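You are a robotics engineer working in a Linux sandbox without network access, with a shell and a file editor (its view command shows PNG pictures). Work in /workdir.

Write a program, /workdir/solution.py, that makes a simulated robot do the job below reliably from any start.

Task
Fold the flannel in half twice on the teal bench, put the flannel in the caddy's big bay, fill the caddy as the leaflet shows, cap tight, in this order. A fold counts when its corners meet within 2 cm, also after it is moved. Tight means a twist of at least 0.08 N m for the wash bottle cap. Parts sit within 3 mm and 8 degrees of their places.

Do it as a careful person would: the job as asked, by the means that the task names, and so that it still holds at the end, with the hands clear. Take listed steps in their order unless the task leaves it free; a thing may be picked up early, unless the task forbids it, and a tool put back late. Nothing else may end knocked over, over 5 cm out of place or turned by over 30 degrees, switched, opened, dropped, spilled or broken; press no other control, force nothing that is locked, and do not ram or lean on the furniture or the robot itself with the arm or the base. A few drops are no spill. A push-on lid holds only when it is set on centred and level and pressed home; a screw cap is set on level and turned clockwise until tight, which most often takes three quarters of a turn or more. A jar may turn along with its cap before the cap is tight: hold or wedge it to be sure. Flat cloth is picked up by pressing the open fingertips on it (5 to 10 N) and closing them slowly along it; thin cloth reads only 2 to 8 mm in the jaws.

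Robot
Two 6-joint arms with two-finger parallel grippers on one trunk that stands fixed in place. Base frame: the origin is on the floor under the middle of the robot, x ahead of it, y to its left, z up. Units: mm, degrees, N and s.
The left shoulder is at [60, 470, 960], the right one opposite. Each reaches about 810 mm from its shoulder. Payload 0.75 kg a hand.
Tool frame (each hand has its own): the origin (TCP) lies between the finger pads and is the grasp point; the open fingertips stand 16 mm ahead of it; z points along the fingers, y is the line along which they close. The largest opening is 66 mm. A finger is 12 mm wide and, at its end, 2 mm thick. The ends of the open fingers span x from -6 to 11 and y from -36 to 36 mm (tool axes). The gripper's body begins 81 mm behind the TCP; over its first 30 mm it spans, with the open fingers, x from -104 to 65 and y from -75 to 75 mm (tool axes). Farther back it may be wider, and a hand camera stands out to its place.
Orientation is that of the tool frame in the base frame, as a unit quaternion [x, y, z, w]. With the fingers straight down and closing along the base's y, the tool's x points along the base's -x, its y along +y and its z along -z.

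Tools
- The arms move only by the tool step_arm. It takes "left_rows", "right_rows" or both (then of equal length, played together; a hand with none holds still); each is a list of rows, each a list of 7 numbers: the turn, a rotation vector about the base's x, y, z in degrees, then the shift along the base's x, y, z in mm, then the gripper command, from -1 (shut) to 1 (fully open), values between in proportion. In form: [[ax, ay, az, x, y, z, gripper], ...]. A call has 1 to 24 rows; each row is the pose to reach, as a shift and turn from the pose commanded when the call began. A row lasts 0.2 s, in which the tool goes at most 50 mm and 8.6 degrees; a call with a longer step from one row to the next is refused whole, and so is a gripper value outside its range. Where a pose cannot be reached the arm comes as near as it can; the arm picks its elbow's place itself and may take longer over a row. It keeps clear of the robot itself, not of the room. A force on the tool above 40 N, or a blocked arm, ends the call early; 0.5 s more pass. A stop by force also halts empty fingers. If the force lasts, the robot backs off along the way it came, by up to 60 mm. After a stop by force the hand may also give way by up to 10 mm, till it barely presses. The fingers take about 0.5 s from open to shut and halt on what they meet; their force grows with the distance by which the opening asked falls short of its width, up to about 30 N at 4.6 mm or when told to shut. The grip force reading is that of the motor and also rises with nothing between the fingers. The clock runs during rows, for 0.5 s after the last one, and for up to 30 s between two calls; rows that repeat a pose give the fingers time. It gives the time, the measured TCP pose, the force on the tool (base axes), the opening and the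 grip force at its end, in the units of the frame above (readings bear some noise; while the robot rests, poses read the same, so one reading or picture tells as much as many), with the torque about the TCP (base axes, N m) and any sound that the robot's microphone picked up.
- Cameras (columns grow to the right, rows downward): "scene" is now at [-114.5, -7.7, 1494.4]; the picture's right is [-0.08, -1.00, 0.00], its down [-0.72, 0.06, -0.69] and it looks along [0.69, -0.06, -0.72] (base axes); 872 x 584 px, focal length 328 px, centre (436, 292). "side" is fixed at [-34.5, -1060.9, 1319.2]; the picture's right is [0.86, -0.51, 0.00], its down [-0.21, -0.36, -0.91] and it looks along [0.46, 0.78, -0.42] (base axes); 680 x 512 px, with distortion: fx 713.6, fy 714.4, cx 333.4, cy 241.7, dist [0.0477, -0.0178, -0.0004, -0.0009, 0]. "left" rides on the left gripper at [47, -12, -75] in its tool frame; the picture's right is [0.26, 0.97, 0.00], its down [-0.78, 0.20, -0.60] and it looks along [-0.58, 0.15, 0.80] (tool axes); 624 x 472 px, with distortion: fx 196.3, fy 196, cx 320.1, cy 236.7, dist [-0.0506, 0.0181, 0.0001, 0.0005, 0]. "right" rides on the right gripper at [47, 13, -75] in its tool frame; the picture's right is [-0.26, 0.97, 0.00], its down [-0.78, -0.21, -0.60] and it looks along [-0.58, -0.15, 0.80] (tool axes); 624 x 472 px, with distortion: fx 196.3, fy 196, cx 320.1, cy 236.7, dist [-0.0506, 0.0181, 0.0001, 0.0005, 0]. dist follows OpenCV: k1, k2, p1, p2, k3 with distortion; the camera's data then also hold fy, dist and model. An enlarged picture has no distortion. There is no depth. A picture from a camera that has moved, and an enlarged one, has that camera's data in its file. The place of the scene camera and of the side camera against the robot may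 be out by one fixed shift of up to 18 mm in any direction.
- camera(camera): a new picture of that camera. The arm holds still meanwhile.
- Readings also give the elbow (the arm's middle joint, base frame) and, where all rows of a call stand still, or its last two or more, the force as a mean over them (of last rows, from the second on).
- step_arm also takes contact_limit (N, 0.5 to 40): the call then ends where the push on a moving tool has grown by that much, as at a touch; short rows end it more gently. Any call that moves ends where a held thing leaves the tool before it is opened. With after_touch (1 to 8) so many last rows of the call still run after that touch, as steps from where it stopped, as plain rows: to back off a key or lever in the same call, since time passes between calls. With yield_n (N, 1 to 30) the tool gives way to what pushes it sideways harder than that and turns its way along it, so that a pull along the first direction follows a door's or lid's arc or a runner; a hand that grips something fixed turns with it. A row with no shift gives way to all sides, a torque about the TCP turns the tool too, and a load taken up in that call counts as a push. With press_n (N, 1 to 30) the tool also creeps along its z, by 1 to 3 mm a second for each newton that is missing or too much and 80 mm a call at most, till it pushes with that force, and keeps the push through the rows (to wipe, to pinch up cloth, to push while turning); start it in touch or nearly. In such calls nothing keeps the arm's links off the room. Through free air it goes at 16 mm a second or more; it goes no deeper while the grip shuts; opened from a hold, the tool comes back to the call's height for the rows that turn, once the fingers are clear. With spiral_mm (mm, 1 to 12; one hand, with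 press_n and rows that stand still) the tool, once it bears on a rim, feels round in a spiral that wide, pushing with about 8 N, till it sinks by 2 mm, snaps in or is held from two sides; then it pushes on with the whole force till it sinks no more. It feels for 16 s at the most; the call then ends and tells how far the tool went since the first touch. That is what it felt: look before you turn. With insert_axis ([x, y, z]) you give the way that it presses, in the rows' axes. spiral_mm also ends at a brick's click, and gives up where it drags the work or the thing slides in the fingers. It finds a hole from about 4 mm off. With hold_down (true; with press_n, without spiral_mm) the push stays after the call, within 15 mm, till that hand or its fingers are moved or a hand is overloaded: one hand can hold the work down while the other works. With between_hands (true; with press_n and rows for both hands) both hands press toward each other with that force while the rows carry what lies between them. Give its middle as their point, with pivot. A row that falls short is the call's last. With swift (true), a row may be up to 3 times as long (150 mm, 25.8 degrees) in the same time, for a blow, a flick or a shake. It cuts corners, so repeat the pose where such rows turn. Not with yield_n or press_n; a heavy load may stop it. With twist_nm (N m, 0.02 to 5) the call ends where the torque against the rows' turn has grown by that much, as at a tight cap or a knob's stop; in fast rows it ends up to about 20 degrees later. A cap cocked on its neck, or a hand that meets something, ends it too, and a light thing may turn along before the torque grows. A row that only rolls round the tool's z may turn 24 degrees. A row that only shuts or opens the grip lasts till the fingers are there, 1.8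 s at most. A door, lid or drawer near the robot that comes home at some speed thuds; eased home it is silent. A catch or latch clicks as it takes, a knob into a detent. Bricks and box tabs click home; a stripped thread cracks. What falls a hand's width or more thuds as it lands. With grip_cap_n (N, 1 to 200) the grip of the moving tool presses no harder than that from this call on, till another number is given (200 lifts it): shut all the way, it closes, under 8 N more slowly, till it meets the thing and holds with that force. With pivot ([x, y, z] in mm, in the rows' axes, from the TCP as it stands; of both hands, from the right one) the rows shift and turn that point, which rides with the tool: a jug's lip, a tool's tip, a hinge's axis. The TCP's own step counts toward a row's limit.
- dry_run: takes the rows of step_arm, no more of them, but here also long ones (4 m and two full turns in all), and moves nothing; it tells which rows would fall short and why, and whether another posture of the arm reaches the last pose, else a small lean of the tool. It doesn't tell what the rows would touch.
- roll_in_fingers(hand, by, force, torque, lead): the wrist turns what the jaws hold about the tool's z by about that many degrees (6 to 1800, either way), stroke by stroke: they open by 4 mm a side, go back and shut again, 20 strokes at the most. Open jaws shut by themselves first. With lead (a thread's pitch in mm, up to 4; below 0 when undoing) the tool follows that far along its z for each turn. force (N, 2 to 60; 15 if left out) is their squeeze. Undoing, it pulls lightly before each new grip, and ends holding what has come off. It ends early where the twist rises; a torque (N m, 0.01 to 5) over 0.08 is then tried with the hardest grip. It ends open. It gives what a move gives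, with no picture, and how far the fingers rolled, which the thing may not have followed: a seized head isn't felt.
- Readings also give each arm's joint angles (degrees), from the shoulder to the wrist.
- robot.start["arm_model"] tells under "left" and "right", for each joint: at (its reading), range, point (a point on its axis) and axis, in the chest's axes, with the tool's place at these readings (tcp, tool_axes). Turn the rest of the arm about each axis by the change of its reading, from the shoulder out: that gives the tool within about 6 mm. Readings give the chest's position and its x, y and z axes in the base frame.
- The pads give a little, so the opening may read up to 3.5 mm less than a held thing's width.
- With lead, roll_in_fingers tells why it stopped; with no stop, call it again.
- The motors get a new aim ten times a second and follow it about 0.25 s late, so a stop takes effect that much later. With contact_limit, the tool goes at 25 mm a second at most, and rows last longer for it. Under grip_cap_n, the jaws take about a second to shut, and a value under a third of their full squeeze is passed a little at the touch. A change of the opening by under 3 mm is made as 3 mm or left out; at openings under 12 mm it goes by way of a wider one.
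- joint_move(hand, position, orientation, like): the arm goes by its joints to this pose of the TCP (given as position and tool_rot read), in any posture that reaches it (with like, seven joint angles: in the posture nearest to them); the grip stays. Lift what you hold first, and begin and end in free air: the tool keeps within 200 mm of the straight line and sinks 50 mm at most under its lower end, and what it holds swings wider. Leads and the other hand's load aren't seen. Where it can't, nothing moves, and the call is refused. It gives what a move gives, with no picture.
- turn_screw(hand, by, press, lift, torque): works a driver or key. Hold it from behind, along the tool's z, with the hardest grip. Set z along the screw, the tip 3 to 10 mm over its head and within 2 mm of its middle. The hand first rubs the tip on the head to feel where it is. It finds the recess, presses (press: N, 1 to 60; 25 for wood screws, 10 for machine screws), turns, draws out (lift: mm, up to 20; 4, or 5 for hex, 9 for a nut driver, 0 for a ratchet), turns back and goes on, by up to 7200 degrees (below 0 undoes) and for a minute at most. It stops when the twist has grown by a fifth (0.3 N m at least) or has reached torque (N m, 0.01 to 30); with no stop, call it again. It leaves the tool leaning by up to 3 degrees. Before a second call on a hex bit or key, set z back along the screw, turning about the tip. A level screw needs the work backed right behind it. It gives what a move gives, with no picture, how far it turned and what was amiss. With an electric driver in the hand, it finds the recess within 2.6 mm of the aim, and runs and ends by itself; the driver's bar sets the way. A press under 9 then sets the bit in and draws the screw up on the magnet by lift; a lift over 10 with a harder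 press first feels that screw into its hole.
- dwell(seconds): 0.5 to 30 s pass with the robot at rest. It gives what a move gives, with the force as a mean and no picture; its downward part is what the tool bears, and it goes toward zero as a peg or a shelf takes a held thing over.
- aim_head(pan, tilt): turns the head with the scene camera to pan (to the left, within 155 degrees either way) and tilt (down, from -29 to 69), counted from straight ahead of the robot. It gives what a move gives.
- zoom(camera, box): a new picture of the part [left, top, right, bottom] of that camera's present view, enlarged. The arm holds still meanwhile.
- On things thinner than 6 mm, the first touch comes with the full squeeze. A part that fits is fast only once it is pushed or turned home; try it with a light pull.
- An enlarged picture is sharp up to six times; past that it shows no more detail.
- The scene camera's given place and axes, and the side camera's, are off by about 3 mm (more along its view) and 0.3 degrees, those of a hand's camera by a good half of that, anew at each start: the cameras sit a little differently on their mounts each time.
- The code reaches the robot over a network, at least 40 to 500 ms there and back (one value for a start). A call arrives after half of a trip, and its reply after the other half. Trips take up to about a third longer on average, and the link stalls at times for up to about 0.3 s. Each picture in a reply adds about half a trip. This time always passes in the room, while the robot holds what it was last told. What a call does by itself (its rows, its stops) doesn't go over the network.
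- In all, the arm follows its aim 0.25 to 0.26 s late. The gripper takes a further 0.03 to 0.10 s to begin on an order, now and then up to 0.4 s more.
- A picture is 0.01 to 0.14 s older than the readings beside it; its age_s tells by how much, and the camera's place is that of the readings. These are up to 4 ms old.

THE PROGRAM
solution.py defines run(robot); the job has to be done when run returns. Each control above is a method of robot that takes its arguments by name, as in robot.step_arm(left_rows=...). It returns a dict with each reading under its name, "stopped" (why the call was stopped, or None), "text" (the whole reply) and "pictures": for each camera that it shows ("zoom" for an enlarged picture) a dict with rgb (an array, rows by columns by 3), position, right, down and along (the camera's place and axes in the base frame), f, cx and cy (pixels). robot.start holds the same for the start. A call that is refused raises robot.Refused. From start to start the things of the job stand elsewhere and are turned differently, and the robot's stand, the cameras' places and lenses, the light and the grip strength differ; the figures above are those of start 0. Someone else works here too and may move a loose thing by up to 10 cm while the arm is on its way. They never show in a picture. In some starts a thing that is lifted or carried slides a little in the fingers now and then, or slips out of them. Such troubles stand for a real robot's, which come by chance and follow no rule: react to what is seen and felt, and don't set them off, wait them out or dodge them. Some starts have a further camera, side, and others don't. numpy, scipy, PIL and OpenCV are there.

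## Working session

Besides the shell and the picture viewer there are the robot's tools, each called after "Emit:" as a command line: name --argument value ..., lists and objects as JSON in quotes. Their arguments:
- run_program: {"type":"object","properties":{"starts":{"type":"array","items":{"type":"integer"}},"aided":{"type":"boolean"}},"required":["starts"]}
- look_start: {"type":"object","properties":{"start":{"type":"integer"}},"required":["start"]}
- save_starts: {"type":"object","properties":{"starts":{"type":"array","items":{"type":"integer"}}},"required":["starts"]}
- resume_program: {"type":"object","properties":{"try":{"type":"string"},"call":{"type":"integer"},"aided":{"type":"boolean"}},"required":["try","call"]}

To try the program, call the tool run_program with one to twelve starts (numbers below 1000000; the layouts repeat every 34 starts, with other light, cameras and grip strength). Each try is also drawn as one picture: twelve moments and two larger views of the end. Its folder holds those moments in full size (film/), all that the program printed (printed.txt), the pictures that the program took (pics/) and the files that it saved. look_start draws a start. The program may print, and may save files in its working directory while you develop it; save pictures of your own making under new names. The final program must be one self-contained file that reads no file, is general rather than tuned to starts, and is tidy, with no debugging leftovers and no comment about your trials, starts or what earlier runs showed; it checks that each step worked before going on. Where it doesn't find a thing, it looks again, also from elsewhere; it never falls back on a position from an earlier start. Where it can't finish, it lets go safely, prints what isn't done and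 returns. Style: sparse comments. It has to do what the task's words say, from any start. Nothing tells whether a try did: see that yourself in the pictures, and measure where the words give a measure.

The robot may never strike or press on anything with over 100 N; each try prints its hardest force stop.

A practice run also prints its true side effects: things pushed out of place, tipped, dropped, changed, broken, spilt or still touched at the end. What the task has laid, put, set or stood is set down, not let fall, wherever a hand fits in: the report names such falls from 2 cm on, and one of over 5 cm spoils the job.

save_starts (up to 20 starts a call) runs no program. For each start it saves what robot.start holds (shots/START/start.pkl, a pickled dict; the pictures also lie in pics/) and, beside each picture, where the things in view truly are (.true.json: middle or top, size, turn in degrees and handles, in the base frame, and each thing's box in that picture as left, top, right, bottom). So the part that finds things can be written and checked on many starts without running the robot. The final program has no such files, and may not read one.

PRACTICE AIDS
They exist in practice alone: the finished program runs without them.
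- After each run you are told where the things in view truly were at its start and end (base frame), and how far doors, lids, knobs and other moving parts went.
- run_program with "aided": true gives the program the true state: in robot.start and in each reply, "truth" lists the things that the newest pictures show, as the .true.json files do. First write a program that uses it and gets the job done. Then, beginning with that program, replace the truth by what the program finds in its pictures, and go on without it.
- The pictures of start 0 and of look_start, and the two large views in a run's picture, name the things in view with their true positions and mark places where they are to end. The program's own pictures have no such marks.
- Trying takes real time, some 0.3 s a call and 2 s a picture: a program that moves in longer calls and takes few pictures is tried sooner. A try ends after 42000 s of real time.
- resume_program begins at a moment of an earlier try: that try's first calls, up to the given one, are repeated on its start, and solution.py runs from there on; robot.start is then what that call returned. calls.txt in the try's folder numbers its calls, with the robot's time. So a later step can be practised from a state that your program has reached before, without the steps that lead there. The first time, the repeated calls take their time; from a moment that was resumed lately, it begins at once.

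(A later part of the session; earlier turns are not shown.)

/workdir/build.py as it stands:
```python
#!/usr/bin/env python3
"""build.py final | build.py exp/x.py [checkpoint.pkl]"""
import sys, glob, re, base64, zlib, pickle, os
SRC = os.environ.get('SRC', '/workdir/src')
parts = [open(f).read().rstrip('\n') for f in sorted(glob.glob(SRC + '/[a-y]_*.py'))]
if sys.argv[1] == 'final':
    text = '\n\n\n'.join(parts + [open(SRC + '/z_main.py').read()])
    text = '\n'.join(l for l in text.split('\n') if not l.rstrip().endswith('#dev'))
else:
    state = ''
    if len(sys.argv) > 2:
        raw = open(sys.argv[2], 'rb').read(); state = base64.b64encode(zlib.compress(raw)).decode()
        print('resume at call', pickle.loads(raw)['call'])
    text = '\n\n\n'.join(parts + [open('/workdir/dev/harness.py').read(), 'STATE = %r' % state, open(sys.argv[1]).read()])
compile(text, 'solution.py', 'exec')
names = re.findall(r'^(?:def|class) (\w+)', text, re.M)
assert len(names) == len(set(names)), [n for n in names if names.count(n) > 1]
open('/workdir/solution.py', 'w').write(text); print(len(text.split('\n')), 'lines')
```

```bash
cd /workdir; cat src/y_job.py src/z_main.py
```

```text
# ---------------------------------------------------------------- the job

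class Job(Folding):
    def steps(self):
        return [("make out the bench", self.get_ready), ("fold the flannel twice", self.fold_twice),
                ("put it in the big bay", self.stow), ("fill the caddy", self.fill), ("screw the cap on tight", self.cap_bottle)]

    def attempt(self, step):
        """Runs a step. Returns what kept it from working, if anything did."""
        try:
            step()
        except (Trouble, self.robot.Refused, ValueError, np.linalg.LinAlgError) as trouble:
            note('TROUBLE', traceback.format_exc())  #dev
            return trouble
        return None

    def do(self, steps):
        for k, (_, step) in enumerate(steps):
            for _ in range(3):
                trouble = self.attempt(step)
                if not trouble:
                    break
                self.stand_back()
            else:
                print(f"Not done: {'; '.join(name for name, _ in steps[k:])} ({trouble})")
                return
        self.stand_back()

    def stand_back(self):
        for step in (self.unload, self.let_be, self.park_both):
            self.attempt(step)
def run(robot):
    job = Job(robot)
    job.do(job.steps())
```

```bash
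cd /workdir; ./build.py final; wc -l solution.py; grep -n "#dev\|note(\|checkpoint\|keep_view\|open(" solution.py | head; python3 -c "import ast;ast.parse(open('solution.py').read())"; cp solution.py tmp/final_246.py; rm -rf tmp/src_246; cp -r src tmp/src_246; python3 -m pyflakes solution.py 2>&1 | head
```

```text
2161 lines
2160 solution.py
python3.13: No module named pyflakes
```

Emit:
run_program --starts '[1078,1079,1080,1081,1082,1083,1084,1085,1086,1087,1088,1089]'

```text
start 1078: the program ran to its end; ended at 783 s after 392 calls; force stops 0; side effects: none; picture: runs/246_start1078/film.png
truly, at the start (base frame, mm): flannel middle [406.0, 283.0, 741.0], its own corners [[210.0, 385.0, 741.0], [301.0, 98.0, 741.0], [592.0, 184.0, 741.0], [501.0, 472.0, 743.0]], 100% lying open; teal bench top [520.0, 80.0, 740.0], turned -90.0 degrees; caddy's big bay top [451.0, -70.0, 748.0], turned -90.0 degrees; velvet record brush middle [486.0, -302.0, 758.0], turned -178.0 degrees; record wash bottle middle [569.0, -226.0, 780.0], turned 74.0 degrees; record weight middle [655.0, -370.0, 758.0], turned -44.0 degrees; spindle adapter middle [381.0, -317.0, 749.0], turned 168.0 degrees; spindle adapter middle [318.0, -422.0, 749.0], turned -52.0 degrees; stylus brush middle [253.0, -250.0, 760.0], turned -116.0 degrees; wash bottle cap middle [305.0, -262.0, 749.0], turned 152.0 degrees; record care caddy middle [385.0, -70.0, 761.0], turned -90.0 degrees
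truly, at the end (base frame, mm): flannel middle [476.0, -35.0, 756.0], its own corners [[543.0, 19.0, 749.0], [543.0, 26.0, 750.0], [543.0, 26.0, 749.0], [542.0, 21.0, 750.0]], 24% lying open; teal bench top [520.0, 80.0, 740.0], turned -90.0 degrees; caddy's big bay top [451.0, -70.0, 748.0], turned -90.0 degrees; velvet record brush middle [255.0, -34.0, 772.0], turned -90.0 degrees; record wash bottle middle [257.0, -133.0, 794.0], turned 180.0 degrees; record weight middle [317.0, -9.0, 772.0], turned 1.0 degrees; spindle adapter middle [317.0, -74.0, 763.0], turned -165.0 degrees; spindle adapter middle [318.0, -74.0, 781.0], turned -8.0 degrees; stylus brush middle [323.0, -134.0, 774.0], turned -116.0 degrees; wash bottle cap middle [257.0, -133.0, 829.0], turned 167.0 degrees; brush stand middle [495.0, -235.0, 749.0], turned 180.0 degrees

start 1079: the program ran to its end; ended at 768 s after 379 calls; force stops 0; side effects: none; picture: runs/246_start1079/film.png
truly, at the start (base frame, mm): flannel middle [523.0, 164.0, 741.0], its own corners [[385.0, 338.0, 741.0], [351.0, 38.0, 741.0], [652.0, -3.0, 741.0], [686.0, 297.0, 743.0]], 100% lying open; teal bench top [620.0, -20.0, 740.0], turned -90.0 degrees; caddy's big bay top [551.0, -170.0, 748.0], turned -90.0 degrees; velvet record brush middle [292.0, -351.0, 758.0], turned -85.0 degrees; record wash bottle middle [358.0, -417.0, 780.0], turned -121.0 degrees; record weight middle [377.0, -331.0, 758.0], turned 79.0 degrees; spindle adapter middle [698.0, -523.0, 749.0], turned 97.0 degrees; spindle adapter middle [612.0, -452.0, 749.0], turned 58.0 degrees; stylus brush middle [659.0, -376.0, 760.0], turned 166.0 degrees; wash bottle cap middle [464.0, -332.0, 749.0], turned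 -62.0 degrees; record care caddy middle [485.0, -170.0, 761.0], turned -90.0 degrees; brush stand middle [595.0, -335.0, 749.0], turned 180.0 degrees
truly, at the end (base frame, mm): flannel middle [575.0, -132.0, 756.0], its own corners [[643.0, -75.0, 749.0], [643.0, -74.0, 755.0], [643.0, -74.0, 751.0], [640.0, -74.0, 750.0]], 24% lying open; teal bench top [620.0, -20.0, 740.0], turned -90.0 degrees; caddy's big bay top [552.0, -170.0, 748.0], turned -90.0 degrees; velvet record brush middle [356.0, -134.0, 772.0], turned -90.0 degrees; record wash bottle middle [358.0, -234.0, 794.0], turned -90.0 degrees; record weight middle [417.0, -109.0, 772.0], turned 93.0 degrees; spindle adapter middle [418.0, -174.0, 781.0], turned 142.0 degrees; spindle adapter middle [418.0, -174.0, 763.0], turned 102.0 degrees; stylus brush middle [423.0, -234.0, 774.0], turned -179.0 degrees; wash bottle cap middle [358.0, -234.0, 830.0], turned -27.0 degrees; brush stand middle [595.0, -335.0, 749.0], turned 180.0 degrees; record care caddy middle [485.0, -170.0, 761.0], turned -90.0 degrees

start 1080: the program ran to its end; ended at 992 s after 445 calls; force stops 0; side effects: none; picture: runs/246_start1080/film.png
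truly, at the start (base frame, mm): flannel middle [490.0, 331.0, 741.0], its own corners [[334.0, 488.0, 741.0], [333.0, 186.0, 741.0], [637.0, 180.0, 741.0], [637.0, 482.0, 743.0]], 100% lying open; teal bench top [570.0, 130.0, 740.0], turned -90.0 degrees; caddy's big bay top [501.0, -20.0, 748.0], turned -90.0 degrees; velvet record brush middle [263.0, -243.0, 758.0], turned -86.0 degrees; record wash bottle middle [324.0, -290.0, 780.0], turned 124.0 degrees; record weight middle [461.0, -201.0, 758.0], turned -78.0 degrees; spindle adapter middle [450.0, -307.0, 749.0], turned 16.0 degrees; spindle adapter middle [676.0, -297.0, 749.0], turned -158.0 degrees; stylus brush middle [334.0, -211.0, 760.0], turned -44.0 degrees; wash bottle cap middle [591.0, -342.0, 749.0], turned -50.0 degrees; record care caddy middle [435.0, -20.0, 761.0], turned -90.0 degrees; brush stand middle [545.0, -185.0, 749.0], turned 180.0 degrees; leaflet middle [769.0, 18.0, 873.0], turned -92.0 degrees
truly, at the end (base frame, mm): flannel middle [525.0, 15.0, 756.0], its own corners [[593.0, 70.0, 749.0], [589.0, 76.0, 752.0], [586.0, 76.0, 750.0], [593.0, 75.0, 749.0]], 23% lying open; teal bench top [570.0, 130.0, 740.0], turned -90.0 degrees; caddy's big bay top [501.0, -21.0, 748.0], turned -90.0 degrees; velvet record brush middle [305.0, 15.0, 772.0], turned -90.0 degrees; record wash bottle middle [307.0, -85.0, 794.0], turned 180.0 degrees; record weight middle [367.0, 40.0, 772.0], turned -48.0 degrees; spindle adapter middle [366.0, -25.0, 763.0], turned 45.0 degrees; spindle adapter middle [367.0, -24.0, 781.0], turned -112.0 degrees; stylus brush middle [373.0, -85.0, 774.0], turned -44.0 degrees; wash bottle cap middle [307.0, -85.0, 829.0], turned -4.0 degrees

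start 1081: the program ran to its end; ended at 835 s after 381 calls; force stops 0; side effects: none; picture: runs/246_start1081/film.png
truly, at the start (base frame, mm): flannel middle [488.0, 252.0, 741.0], its own corners [[309.0, 382.0, 741.0], [356.0, 84.0, 741.0], [657.0, 126.0, 741.0], [610.0, 424.0, 743.0]], 100% lying open; teal bench top [620.0, 30.0, 740.0], turned -90.0 degrees; caddy's big bay top [551.0, -120.0, 748.0], turned -90.0 degrees; velvet record brush middle [384.0, -271.0, 758.0], turned -175.0 degrees; record wash bottle middle [451.0, -457.0, 780.0], turned -30.0 degrees; record weight middle [529.0, -315.0, 758.0], turned 73.0 degrees; spindle adapter middle [420.0, -376.0, 749.0], turned -77.0 degrees; spindle adapter middle [613.0, -378.0, 749.0], turned 67.0 degrees; stylus brush middle [509.0, -414.0, 760.0], turned -134.0 degrees; wash bottle cap middle [321.0, -330.0, 749.0], turned -169.0 degrees; record care caddy middle [485.0, -120.0, 761.0], turned -90.0 degrees; brush stand middle [595.0, -285.0, 749.0], turned 180.0 degrees
truly, at the end (base frame, mm): flannel middle [568.0, -80.0, 757.0], its own corners [[644.0, -27.0, 749.0], [638.0, -24.0, 755.0], [631.0, -24.0, 754.0], [628.0, -24.0, 749.0]], 24% lying open; teal bench top [620.0, 30.0, 740.0], turned -90.0 degrees; caddy's big bay top [552.0, -120.0, 748.0], turned -90.0 degrees; velvet record brush middle [356.0, -84.0, 772.0], turned -90.0 degrees; record wash bottle middle [358.0, -183.0, 794.0], turned 0.0 degrees; record weight middle [418.0, -59.0, 772.0], turned 103.0 degrees; spindle adapter middle [418.0, -123.0, 763.0], turned -2.0 degrees; spindle adapter middle [418.0, -123.0, 781.0], turned 97.0 degrees; stylus brush middle [423.0, -183.0, 774.0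], turned -90.0 degrees; wash bottle cap middle [358.0, -183.0, 829.0], turned -154.0 degrees; brush stand middle [595.0, -285.0, 749.0], turned 180.0 degrees

start 1082: the program ran to its end; ended at 740 s after 370 calls; force stops 0; side effects: none; picture: runs/246_start1082/film.png
truly, at the start (base frame, mm): flannel middle [492.0, 115.0, 741.0], its own corners [[315.0, 249.0, 741.0], [357.0, -50.0, 741.0], [658.0, -14.0, 741.0], [617.0, 285.0, 743.0]], 100% lying open; teal bench top [620.0, -20.0, 740.0], turned -90.0 degrees; caddy's big bay top [551.0, -170.0, 748.0], turned -90.0 degrees; velvet record brush middle [347.0, -338.0, 758.0], turned -91.0 degrees; record wash bottle middle [290.0, -314.0, 780.0], turned -92.0 degrees; record weight middle [469.0, -522.0, 758.0], turned 115.0 degrees; spindle adapter middle [569.0, -467.0, 749.0], turned 72.0 degrees; spindle adapter middle [639.0, -419.0, 749.0], turned 13.0 degrees; stylus brush middle [496.0, -316.0, 760.0], turned 131.0 degrees; wash bottle cap middle [448.0, -422.0, 749.0], turned 84.0 degrees; record care caddy middle [485.0, -170.0, 761.0], turned -90.0 degrees; brush stand middle [595.0, -335.0, 749.0], turned -180.0 degrees
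truly, at the end (base frame, mm): flannel middle [579.0, -139.0, 756.0], its own corners [[643.0, -74.0, 749.0], [643.0, -77.0, 753.0], [643.0, -74.0, 751.0], [643.0, -88.0, 751.0]], 23% lying open; teal bench top [620.0, -20.0, 740.0], turned -90.0 degrees; caddy's big bay top [551.0, -170.0, 748.0], turned -90.0 degrees; velvet record brush middle [355.0, -133.0, 772.0], turned -90.0 degrees; record wash bottle middle [358.0, -234.0, 794.0], turned -90.0 degrees; record weight middle [417.0, -109.0, 772.0], turned 159.0 degrees; spindle adapter middle [417.0, -174.0, 781.0], turned 117.0 degrees; spindle adapter middle [417.0, -174.0, 763.0], turned 59.0 degrees; stylus brush middle [423.0, -234.0, 774.0], turned 146.0 degrees; wash bottle cap middle [358.0, -234.0, 829.0], turned 122.0 degrees; brush stand middle [595.0, -335.0, 749.0], turned -180.0 degrees; record care caddy middle [485.0, -170.0, 761.0], turned -90.0 degrees

start 1083: the program ran to its end; ended at 309 s after 137 calls; force stops 0; side effects: none; picture: runs/246_start1083/film.png
truly, at the start (base frame, mm): flannel middle [504.0, 295.0, 741.0], its own corners [[400.0, 491.0, 741.0], [312.0, 202.0, 741.0], [600.0, 107.0, 741.0], [689.0, 396.0, 743.0]], 100% lying open; teal bench top [620.0, 80.0, 740.0], turned -90.0 degrees; caddy's big bay top [551.0, -70.0, 748.0], turned -90.0 degrees; velvet record brush middle [423.0, -326.0, 758.0], turned -174.0 degrees; record wash bottle middle [437.0, -256.0, 780.0], turned 109.0 degrees; record weight middle [337.0, -250.0, 758.0], turned -115.0 degrees; spindle adapter middle [545.0, -431.0, 749.0], turned 11.0 degrees; spindle adapter middle [527.0, -244.0, 749.0], turned -9.0 degrees; stylus brush middle [650.0, -312.0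, 760.0], turned -111.0 degrees; wash bottle cap middle [413.0, -438.0, 749.0], turned -100.0 degrees; brush stand middle [595.0, -235.0, 749.0], turned 180.0 degrees; record care caddy middle [485.0, -70.0, 761.0], turned -90.0 degrees
truly, at the end (base frame, mm): flannel middle [428.0, 117.0, 749.0], its own corners [[371.0, 212.0, 741.0], [377.0, 217.0, 742.0], [319.0, 130.0, 741.0], [401.0, 103.0, 741.0]], 31% lying open; teal bench top [620.0, 80.0, 740.0], turned -90.0 degrees; caddy's big bay top [551.0, -70.0, 748.0], turned -90.0 degrees; velvet record brush middle [423.0, -326.0, 758.0], turned -174.0 degrees; record wash bottle middle [437.0, -256.0, 780.0], turned 109.0 degrees; record weight middle [337.0, -250.0, 758.0], turned -115.0 degrees; spindle adapter middle [545.0, -431.0, 749.0], turned 11.0 degrees; spindle adapter middle [527.0, -244.0, 749.0], turned -9.0 degrees; stylus brush middle [650.0, -312.0, 760.0], turned -111.0 degrees; wash bottle cap middle [413.0, -438.0, 749.0], turned -100.0 degrees
Not done: fold the flannel twice; put it in the big bay; fill the caddy; screw the cap on tight (the flannel does not lie flat and square)

start 1084: the program ran to its end; ended at 237 s after 113 calls; force stops 0; side effects: none; picture: runs/246_start1084/film.png
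truly, at the start (base frame, mm): flannel middle [443.0, 256.0, 741.0], its own corners [[252.0, 368.0, 741.0], [329.0, 76.0, 741.0], [624.0, 148.0, 741.0], [547.0, 440.0, 743.0]], 100% lying open; teal bench top [570.0, 30.0, 740.0], turned -90.0 degrees; caddy's big bay top [501.0, -120.0, 748.0], turned -90.0 degrees; velvet record brush middle [661.0, -369.0, 758.0], turned -31.0 degrees; record wash bottle middle [372.0, -451.0, 780.0], turned -60.0 degrees; record weight middle [388.0, -341.0, 758.0], turned 41.0 degrees; spindle adapter middle [523.0, -446.0, 749.0], turned -149.0 degrees; spindle adapter middle [617.0, -278.0, 749.0], turned 58.0 degrees; stylus brush middle [275.0, -323.0, 760.0], turned -61.0 degrees; wash bottle cap middle [372.0, -264.0, 749.0], turned 17.0 degrees; record care caddy middle [435.0, -120.0, 761.0], turned -90.0 degrees; leaflet middle [749.0, 38.0, 873.0], turned -100.0 degrees; brush stand middle [545.0, -285.0, 749.0], turned -180.0 degrees
truly, at the end (base frame, mm): flannel middle [413.0, 86.0, 747.0], its own corners [[379.0, 190.0, 741.0], [328.0, 140.0, 744.0], [325.0, 142.0, 742.0], [333.0, 148.0, 742.0]], 29% lying open; teal bench top [570.0, 30.0, 740.0], turned -90.0 degrees; caddy's big bay top [501.0, -120.0, 748.0], turned -90.0 degrees; velvet record brush middle [661.0, -369.0, 758.0], turned -31.0 degrees; record wash bottle middle [372.0, -451.0, 780.0], turned -60.0 degrees; record weight middle [388.0, -341.0, 758.0], turned 41.0 degrees; spindle adapter middle [523.0, -446.0, 749.0], turned -149.0 degrees; spindle adapter middle [617.0, -278.0, 749.0], turned 58.0 degrees; stylus brush middle [275.0, -323.0, 760.0], turned -61.0 degrees; wash bottle cap middle [372.0, -264.0, 749.0], turned 17.0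 degrees; brush stand middle [545.0, -285.0, 749.0], turned -180.0 degrees
Not done: fold the flannel twice; put it in the big bay; fill the caddy; screw the cap on tight (the flannel does not lie flat and square)

start 1085: the program ran to its end; ended at 799 s after 452 calls; force stops 0; side effects: none; picture: runs/246_start1085/film.png
truly, at the start (base frame, mm): flannel middle [469.0, 215.0, 741.0], its own corners [[295.0, 353.0, 741.0], [330.0, 53.0, 741.0], [633.0, 82.0, 741.0], [598.0, 382.0, 743.0]], 100% lying open; teal bench top [570.0, 30.0, 740.0], turned -90.0 degrees; caddy's big bay top [501.0, -120.0, 748.0], turned -90.0 degrees; velvet record brush middle [323.0, -381.0, 758.0], turned 31.0 degrees; record wash bottle middle [604.0, -315.0, 780.0], turned -104.0 degrees; record weight middle [319.0, -301.0, 758.0], turned 89.0 degrees; spindle adapter middle [410.0, -426.0, 749.0], turned -4.0 degrees; spindle adapter middle [690.0, -420.0, 749.0], turned 54.0 degrees; stylus brush middle [565.0, -463.0, 760.0], turned -50.0 degrees; wash bottle cap middle [479.0, -288.0, 749.0], turned 179.0 degrees; brush stand middle [545.0, -285.0, 749.0], turned 180.0 degrees; record care caddy middle [435.0, -120.0, 761.0], turned -90.0 degrees
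truly, at the end (base frame, mm): flannel middle [522.0, -81.0, 756.0], its own corners [[596.0, -23.0, 749.0], [591.0, -23.0, 753.0], [587.0, -23.0, 752.0], [583.0, -23.0, 750.0]], 23% lying open; teal bench top [570.0, 30.0, 740.0], turned -90.0 degrees; caddy's big bay top [504.0, -118.0, 748.0], turned -91.0 degrees; velvet record brush middle [307.0, -81.0, 772.0], turned 90.0 degrees; record wash bottle middle [309.0, -181.0, 794.0], turned -2.0 degrees; record weight middle [369.0, -57.0, 772.0], turned 119.0 degrees; spindle adapter middle [369.0, -121.0, 781.0], turned 29.0 degrees; spindle adapter middle [369.0, -121.0, 763.0], turned 93.0 degrees; stylus brush middle [375.0, -181.0, 774.0], turned -6.0 degrees; wash bottle cap middle [309.0, -181.0, 829.0], turned -167.0 degrees; brush stand middle [545.0, -285.0, 749.0], turned 180.0 degrees

start 1086: the program ran to its end; ended at 865 s after 398 calls; force stops 0; side effects: none; picture: runs/246_start1086/film.png
truly, at the start (base frame, mm): flannel middle [444.0, 230.0, 741.0], its own corners [[242.0, 321.0, 741.0], [350.0, 39.0, 741.0], [636.0, 141.0, 741.0], [528.0, 424.0, 743.0]], 100% lying open; teal bench top [570.0, 30.0, 740.0], turned -90.0 degrees; caddy's big bay top [501.0, -120.0, 748.0], turned -90.0 degrees; velvet record brush middle [359.0, -311.0, 758.0], turned 140.0 degrees; record wash bottle middle [707.0, -359.0, 780.0], turned 25.0 degrees; record weight middle [610.0, -289.0, 758.0], turned -16.0 degrees; spindle adapter middle [470.0, -488.0, 749.0], turned -113.0 degrees; spindle adapter middle [484.0, -265.0, 749.0], turned -68.0 degrees; stylus brush middle [383.0, -481.0, 760.0], turned -36.0 degrees; wash bottle cap middle [424.0, -393.0, 749.0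], turned 19.0 degrees; record care caddy middle [435.0, -120.0, 761.0], turned -90.0 degrees; brush stand middle [545.0, -285.0, 749.0], turned 180.0 degrees
truly, at the end (base frame, mm): flannel middle [523.0, -88.0, 754.0], its own corners [[593.0, -25.0, 749.0], [593.0, -24.0, 752.0], [592.0, -24.0, 750.0], [584.0, -24.0, 751.0]], 25% lying open; teal bench top [570.0, 30.0, 740.0], turned -90.0 degrees; caddy's big bay top [502.0, -120.0, 748.0], turned -90.0 degrees; velvet record brush middle [305.0, -84.0, 772.0], turned -90.0 degrees; record wash bottle middle [308.0, -184.0, 794.0], turned 89.0 degrees; record weight middle [367.0, -60.0, 772.0], turned 28.0 degrees; spindle adapter middle [368.0, -123.0, 781.0], turned -67.0 degrees; spindle adapter middle [368.0, -124.0, 763.0], turned -127.0 degrees; stylus brush middle [374.0, -184.0, 774.0], turned 8.0 degrees; wash bottle cap middle [308.0, -184.0, 829.0], turned 48.0 degrees; brush stand middle [545.0, -285.0, 749.0], turned 180.0 degrees

start 1087: the program ran to its end; ended at 886 s after 471 calls; force stops 0; side effects: none; picture: runs/246_start1087/film.png
truly, at the start (base frame, mm): flannel middle [458.0, 272.0, 741.0], its own corners [[298.0, 426.0, 741.0], [304.0, 124.0, 741.0], [608.0, 124.0, 741.0], [602.0, 426.0, 743.0]], 100% lying open; teal bench top [570.0, 130.0, 740.0], turned -90.0 degrees; caddy's big bay top [501.0, -20.0, 748.0], turned -90.0 degrees; velvet record brush middle [648.0, -177.0, 758.0], turned -85.0 degrees; record wash bottle middle [312.0, -208.0, 780.0], turned -135.0 degrees; record weight middle [326.0, -303.0, 758.0], turned 83.0 degrees; spindle adapter middle [425.0, -211.0, 749.0], turned 179.0 degrees; spindle adapter middle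 [617.0, -344.0, 749.0], turned 86.0 degrees; stylus brush middle [510.0, -267.0, 760.0], turned -5.0 degrees; wash bottle cap middle [409.0, -330.0, 749.0], turned -178.0 degrees; brush stand middle [545.0, -185.0, 749.0], turned 180.0 degrees; record care caddy middle [435.0, -20.0, 761.0], turned -90.0 degrees
truly, at the end (base frame, mm): flannel middle [519.0, 17.0, 755.0], its own corners [[594.0, 69.0, 762.0], [582.0, 77.0, 749.0], [584.0, 75.0, 749.0], [579.0, 72.0, 749.0]], 24% lying open; teal bench top [570.0, 130.0, 740.0], turned -90.0 degrees; caddy's big bay top [502.0, -19.0, 748.0], turned -90.0 degrees; velvet record brush middle [306.0, 17.0, 772.0], turned -90.0 degrees; record wash bottle middle [309.0, -83.0, 794.0], turned -91.0 degrees; record weight middle [367.0, 41.0, 772.0], turned 112.0 degrees; spindle adapter middle [368.0, -23.0, 763.0], turned -154.0 degrees; spindle adapter middle [368.0, -23.0, 781.0], turned 132.0 degrees; stylus brush middle [374.0, -83.0, 774.0], turned -150.0 degrees; wash bottle cap middle [309.0, -83.0, 829.0], turned -133.0 degrees; brush stand middle [545.0, -185.0, 749.0], turned 180.0 degrees

start 1088: the program ran to its end; ended at 970 s after 419 calls; force stops 0; side effects: none; picture: runs/246_start1088/film.png
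truly, at the start (base frame, mm): flannel middle [431.0, 273.0, 741.0], its own corners [[231.0, 368.0, 741.0], [333.0, 84.0, 741.0], [621.0, 180.0, 741.0], [519.0, 465.0, 743.0]], 100% lying open; teal bench top [570.0, 80.0, 740.0], turned -90.0 degrees; caddy's big bay top [501.0, -70.0, 748.0], turned -90.0 degrees; velvet record brush middle [349.0, -418.0, 758.0], turned -81.0 degrees; record wash bottle middle [443.0, -451.0, 780.0], turned 168.0 degrees; record weight middle [442.0, -272.0, 758.0], turned -60.0 degrees; spindle adapter middle [570.0, -318.0, 749.0], turned 134.0 degrees; spindle adapter middle [652.0, -247.0, 749.0], turned -53.0 degrees; stylus brush middle [673.0, -386.0, 760.0], turned -169.0 degrees; wash bottle cap middle [291.0, -245.0, 749.0], turned -62.0 degrees; record care caddy middle [435.0, -70.0, 761.0], turned -90.0 degrees; brush stand middle [545.0, -235.0, 749.0], turned 180.0 degrees; leaflet middle [749.0, 17.0, 873.0], turned -90.0 degrees
truly, at the end (base frame, mm): flannel middle [524.0, -28.0, 757.0], its own corners [[593.0, 26.0, 749.0], [591.0, 26.0, 752.0], [589.0, 25.0, 752.0], [591.0, 23.0, 751.0]], 22% lying open; teal bench top [570.0, 80.0, 740.0], turned -90.0 degrees; caddy's big bay top [502.0, -70.0, 748.0], turned -90.0 degrees; velvet record brush middle [305.0, -34.0, 772.0], turned -90.0 degrees; record wash bottle middle [308.0, -134.0, 794.0], turned -90.0 degrees; record weight middle [368.0, -9.0, 772.0], turned -33.0 degrees; spindle adapter middle [367.0, -74.0, 763.0], turned 164.0 degrees; spindle adapter middle [368.0, -74.0, 781.0], turned -46.0 degrees; stylus brush middle [373.0, -134.0, 774.0], turned -139.0 degrees; wash bottle cap middle [308.0, -134.0, 829.0], turned -47.0 degrees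; brush stand middle [545.0, -235.0, 749.0], turned 180.0 degrees

start 1089: the program ran to its end; ended at 856 s after 452 calls; force stops 0; side effects: none; picture: runs/246_start1089/film.png
truly, at the start (base frame, mm): flannel middle [464.0, 303.0, 741.0], its own corners [[309.0, 461.0, 741.0], [306.0, 160.0, 741.0], [610.0, 151.0, 741.0], [612.0, 453.0, 743.0]], 100% lying open; teal bench top [570.0, 130.0, 740.0], turned -90.0 degrees; caddy's big bay top [501.0, -20.0, 748.0], turned -90.0 degrees; velvet record brush middle [295.0, -239.0, 758.0], turned -92.0 degrees; record wash bottle middle [714.0, -272.0, 780.0], turned -80.0 degrees; record weight middle [364.0, -228.0, 758.0], turned 132.0 degrees; spindle adapter middle [444.0, -363.0, 749.0], turned 64.0 degrees; spindle adapter middle [470.0, -269.0, 749.0], turned 37.0 degrees; stylus brush middle [531.0, -256.0, 760.0], turned 161.0 degrees; wash bottle cap middle [359.0, -161.0, 749.0], turned -168.0 degrees; brush stand middle [545.0, -185.0, 749.0], turned -180.0 degrees; record care caddy middle [435.0, -20.0, 761.0], turned -90.0 degrees
truly, at the end (base frame, mm): flannel middle [527.0, 23.0, 758.0], its own corners [[593.0, 73.0, 749.0], [593.0, 74.0, 752.0], [593.0, 76.0, 750.0], [587.0, 76.0, 749.0]], 21% lying open; teal bench top [570.0, 130.0, 740.0], turned -90.0 degrees; caddy's big bay top [502.0, -20.0, 748.0], turned -90.0 degrees; velvet record brush middle [305.0, 16.0, 772.0], turned -90.0 degrees; record wash bottle middle [308.0, -84.0, 794.0], turned -1.0 degrees; record weight middle [368.0, 40.0, 772.0], turned 144.0 degrees; spindle adapter middle [367.0, -23.0, 781.0], turned 105.0 degrees; spindle adapter middle [366.0, -24.0, 763.0], turned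 68.0 degrees; stylus brush middle [373.0, -83.0, 774.0], turned 176.0 degrees; wash bottle cap middle [308.0, -84.0, 829.0], turned 176.0 degrees
```

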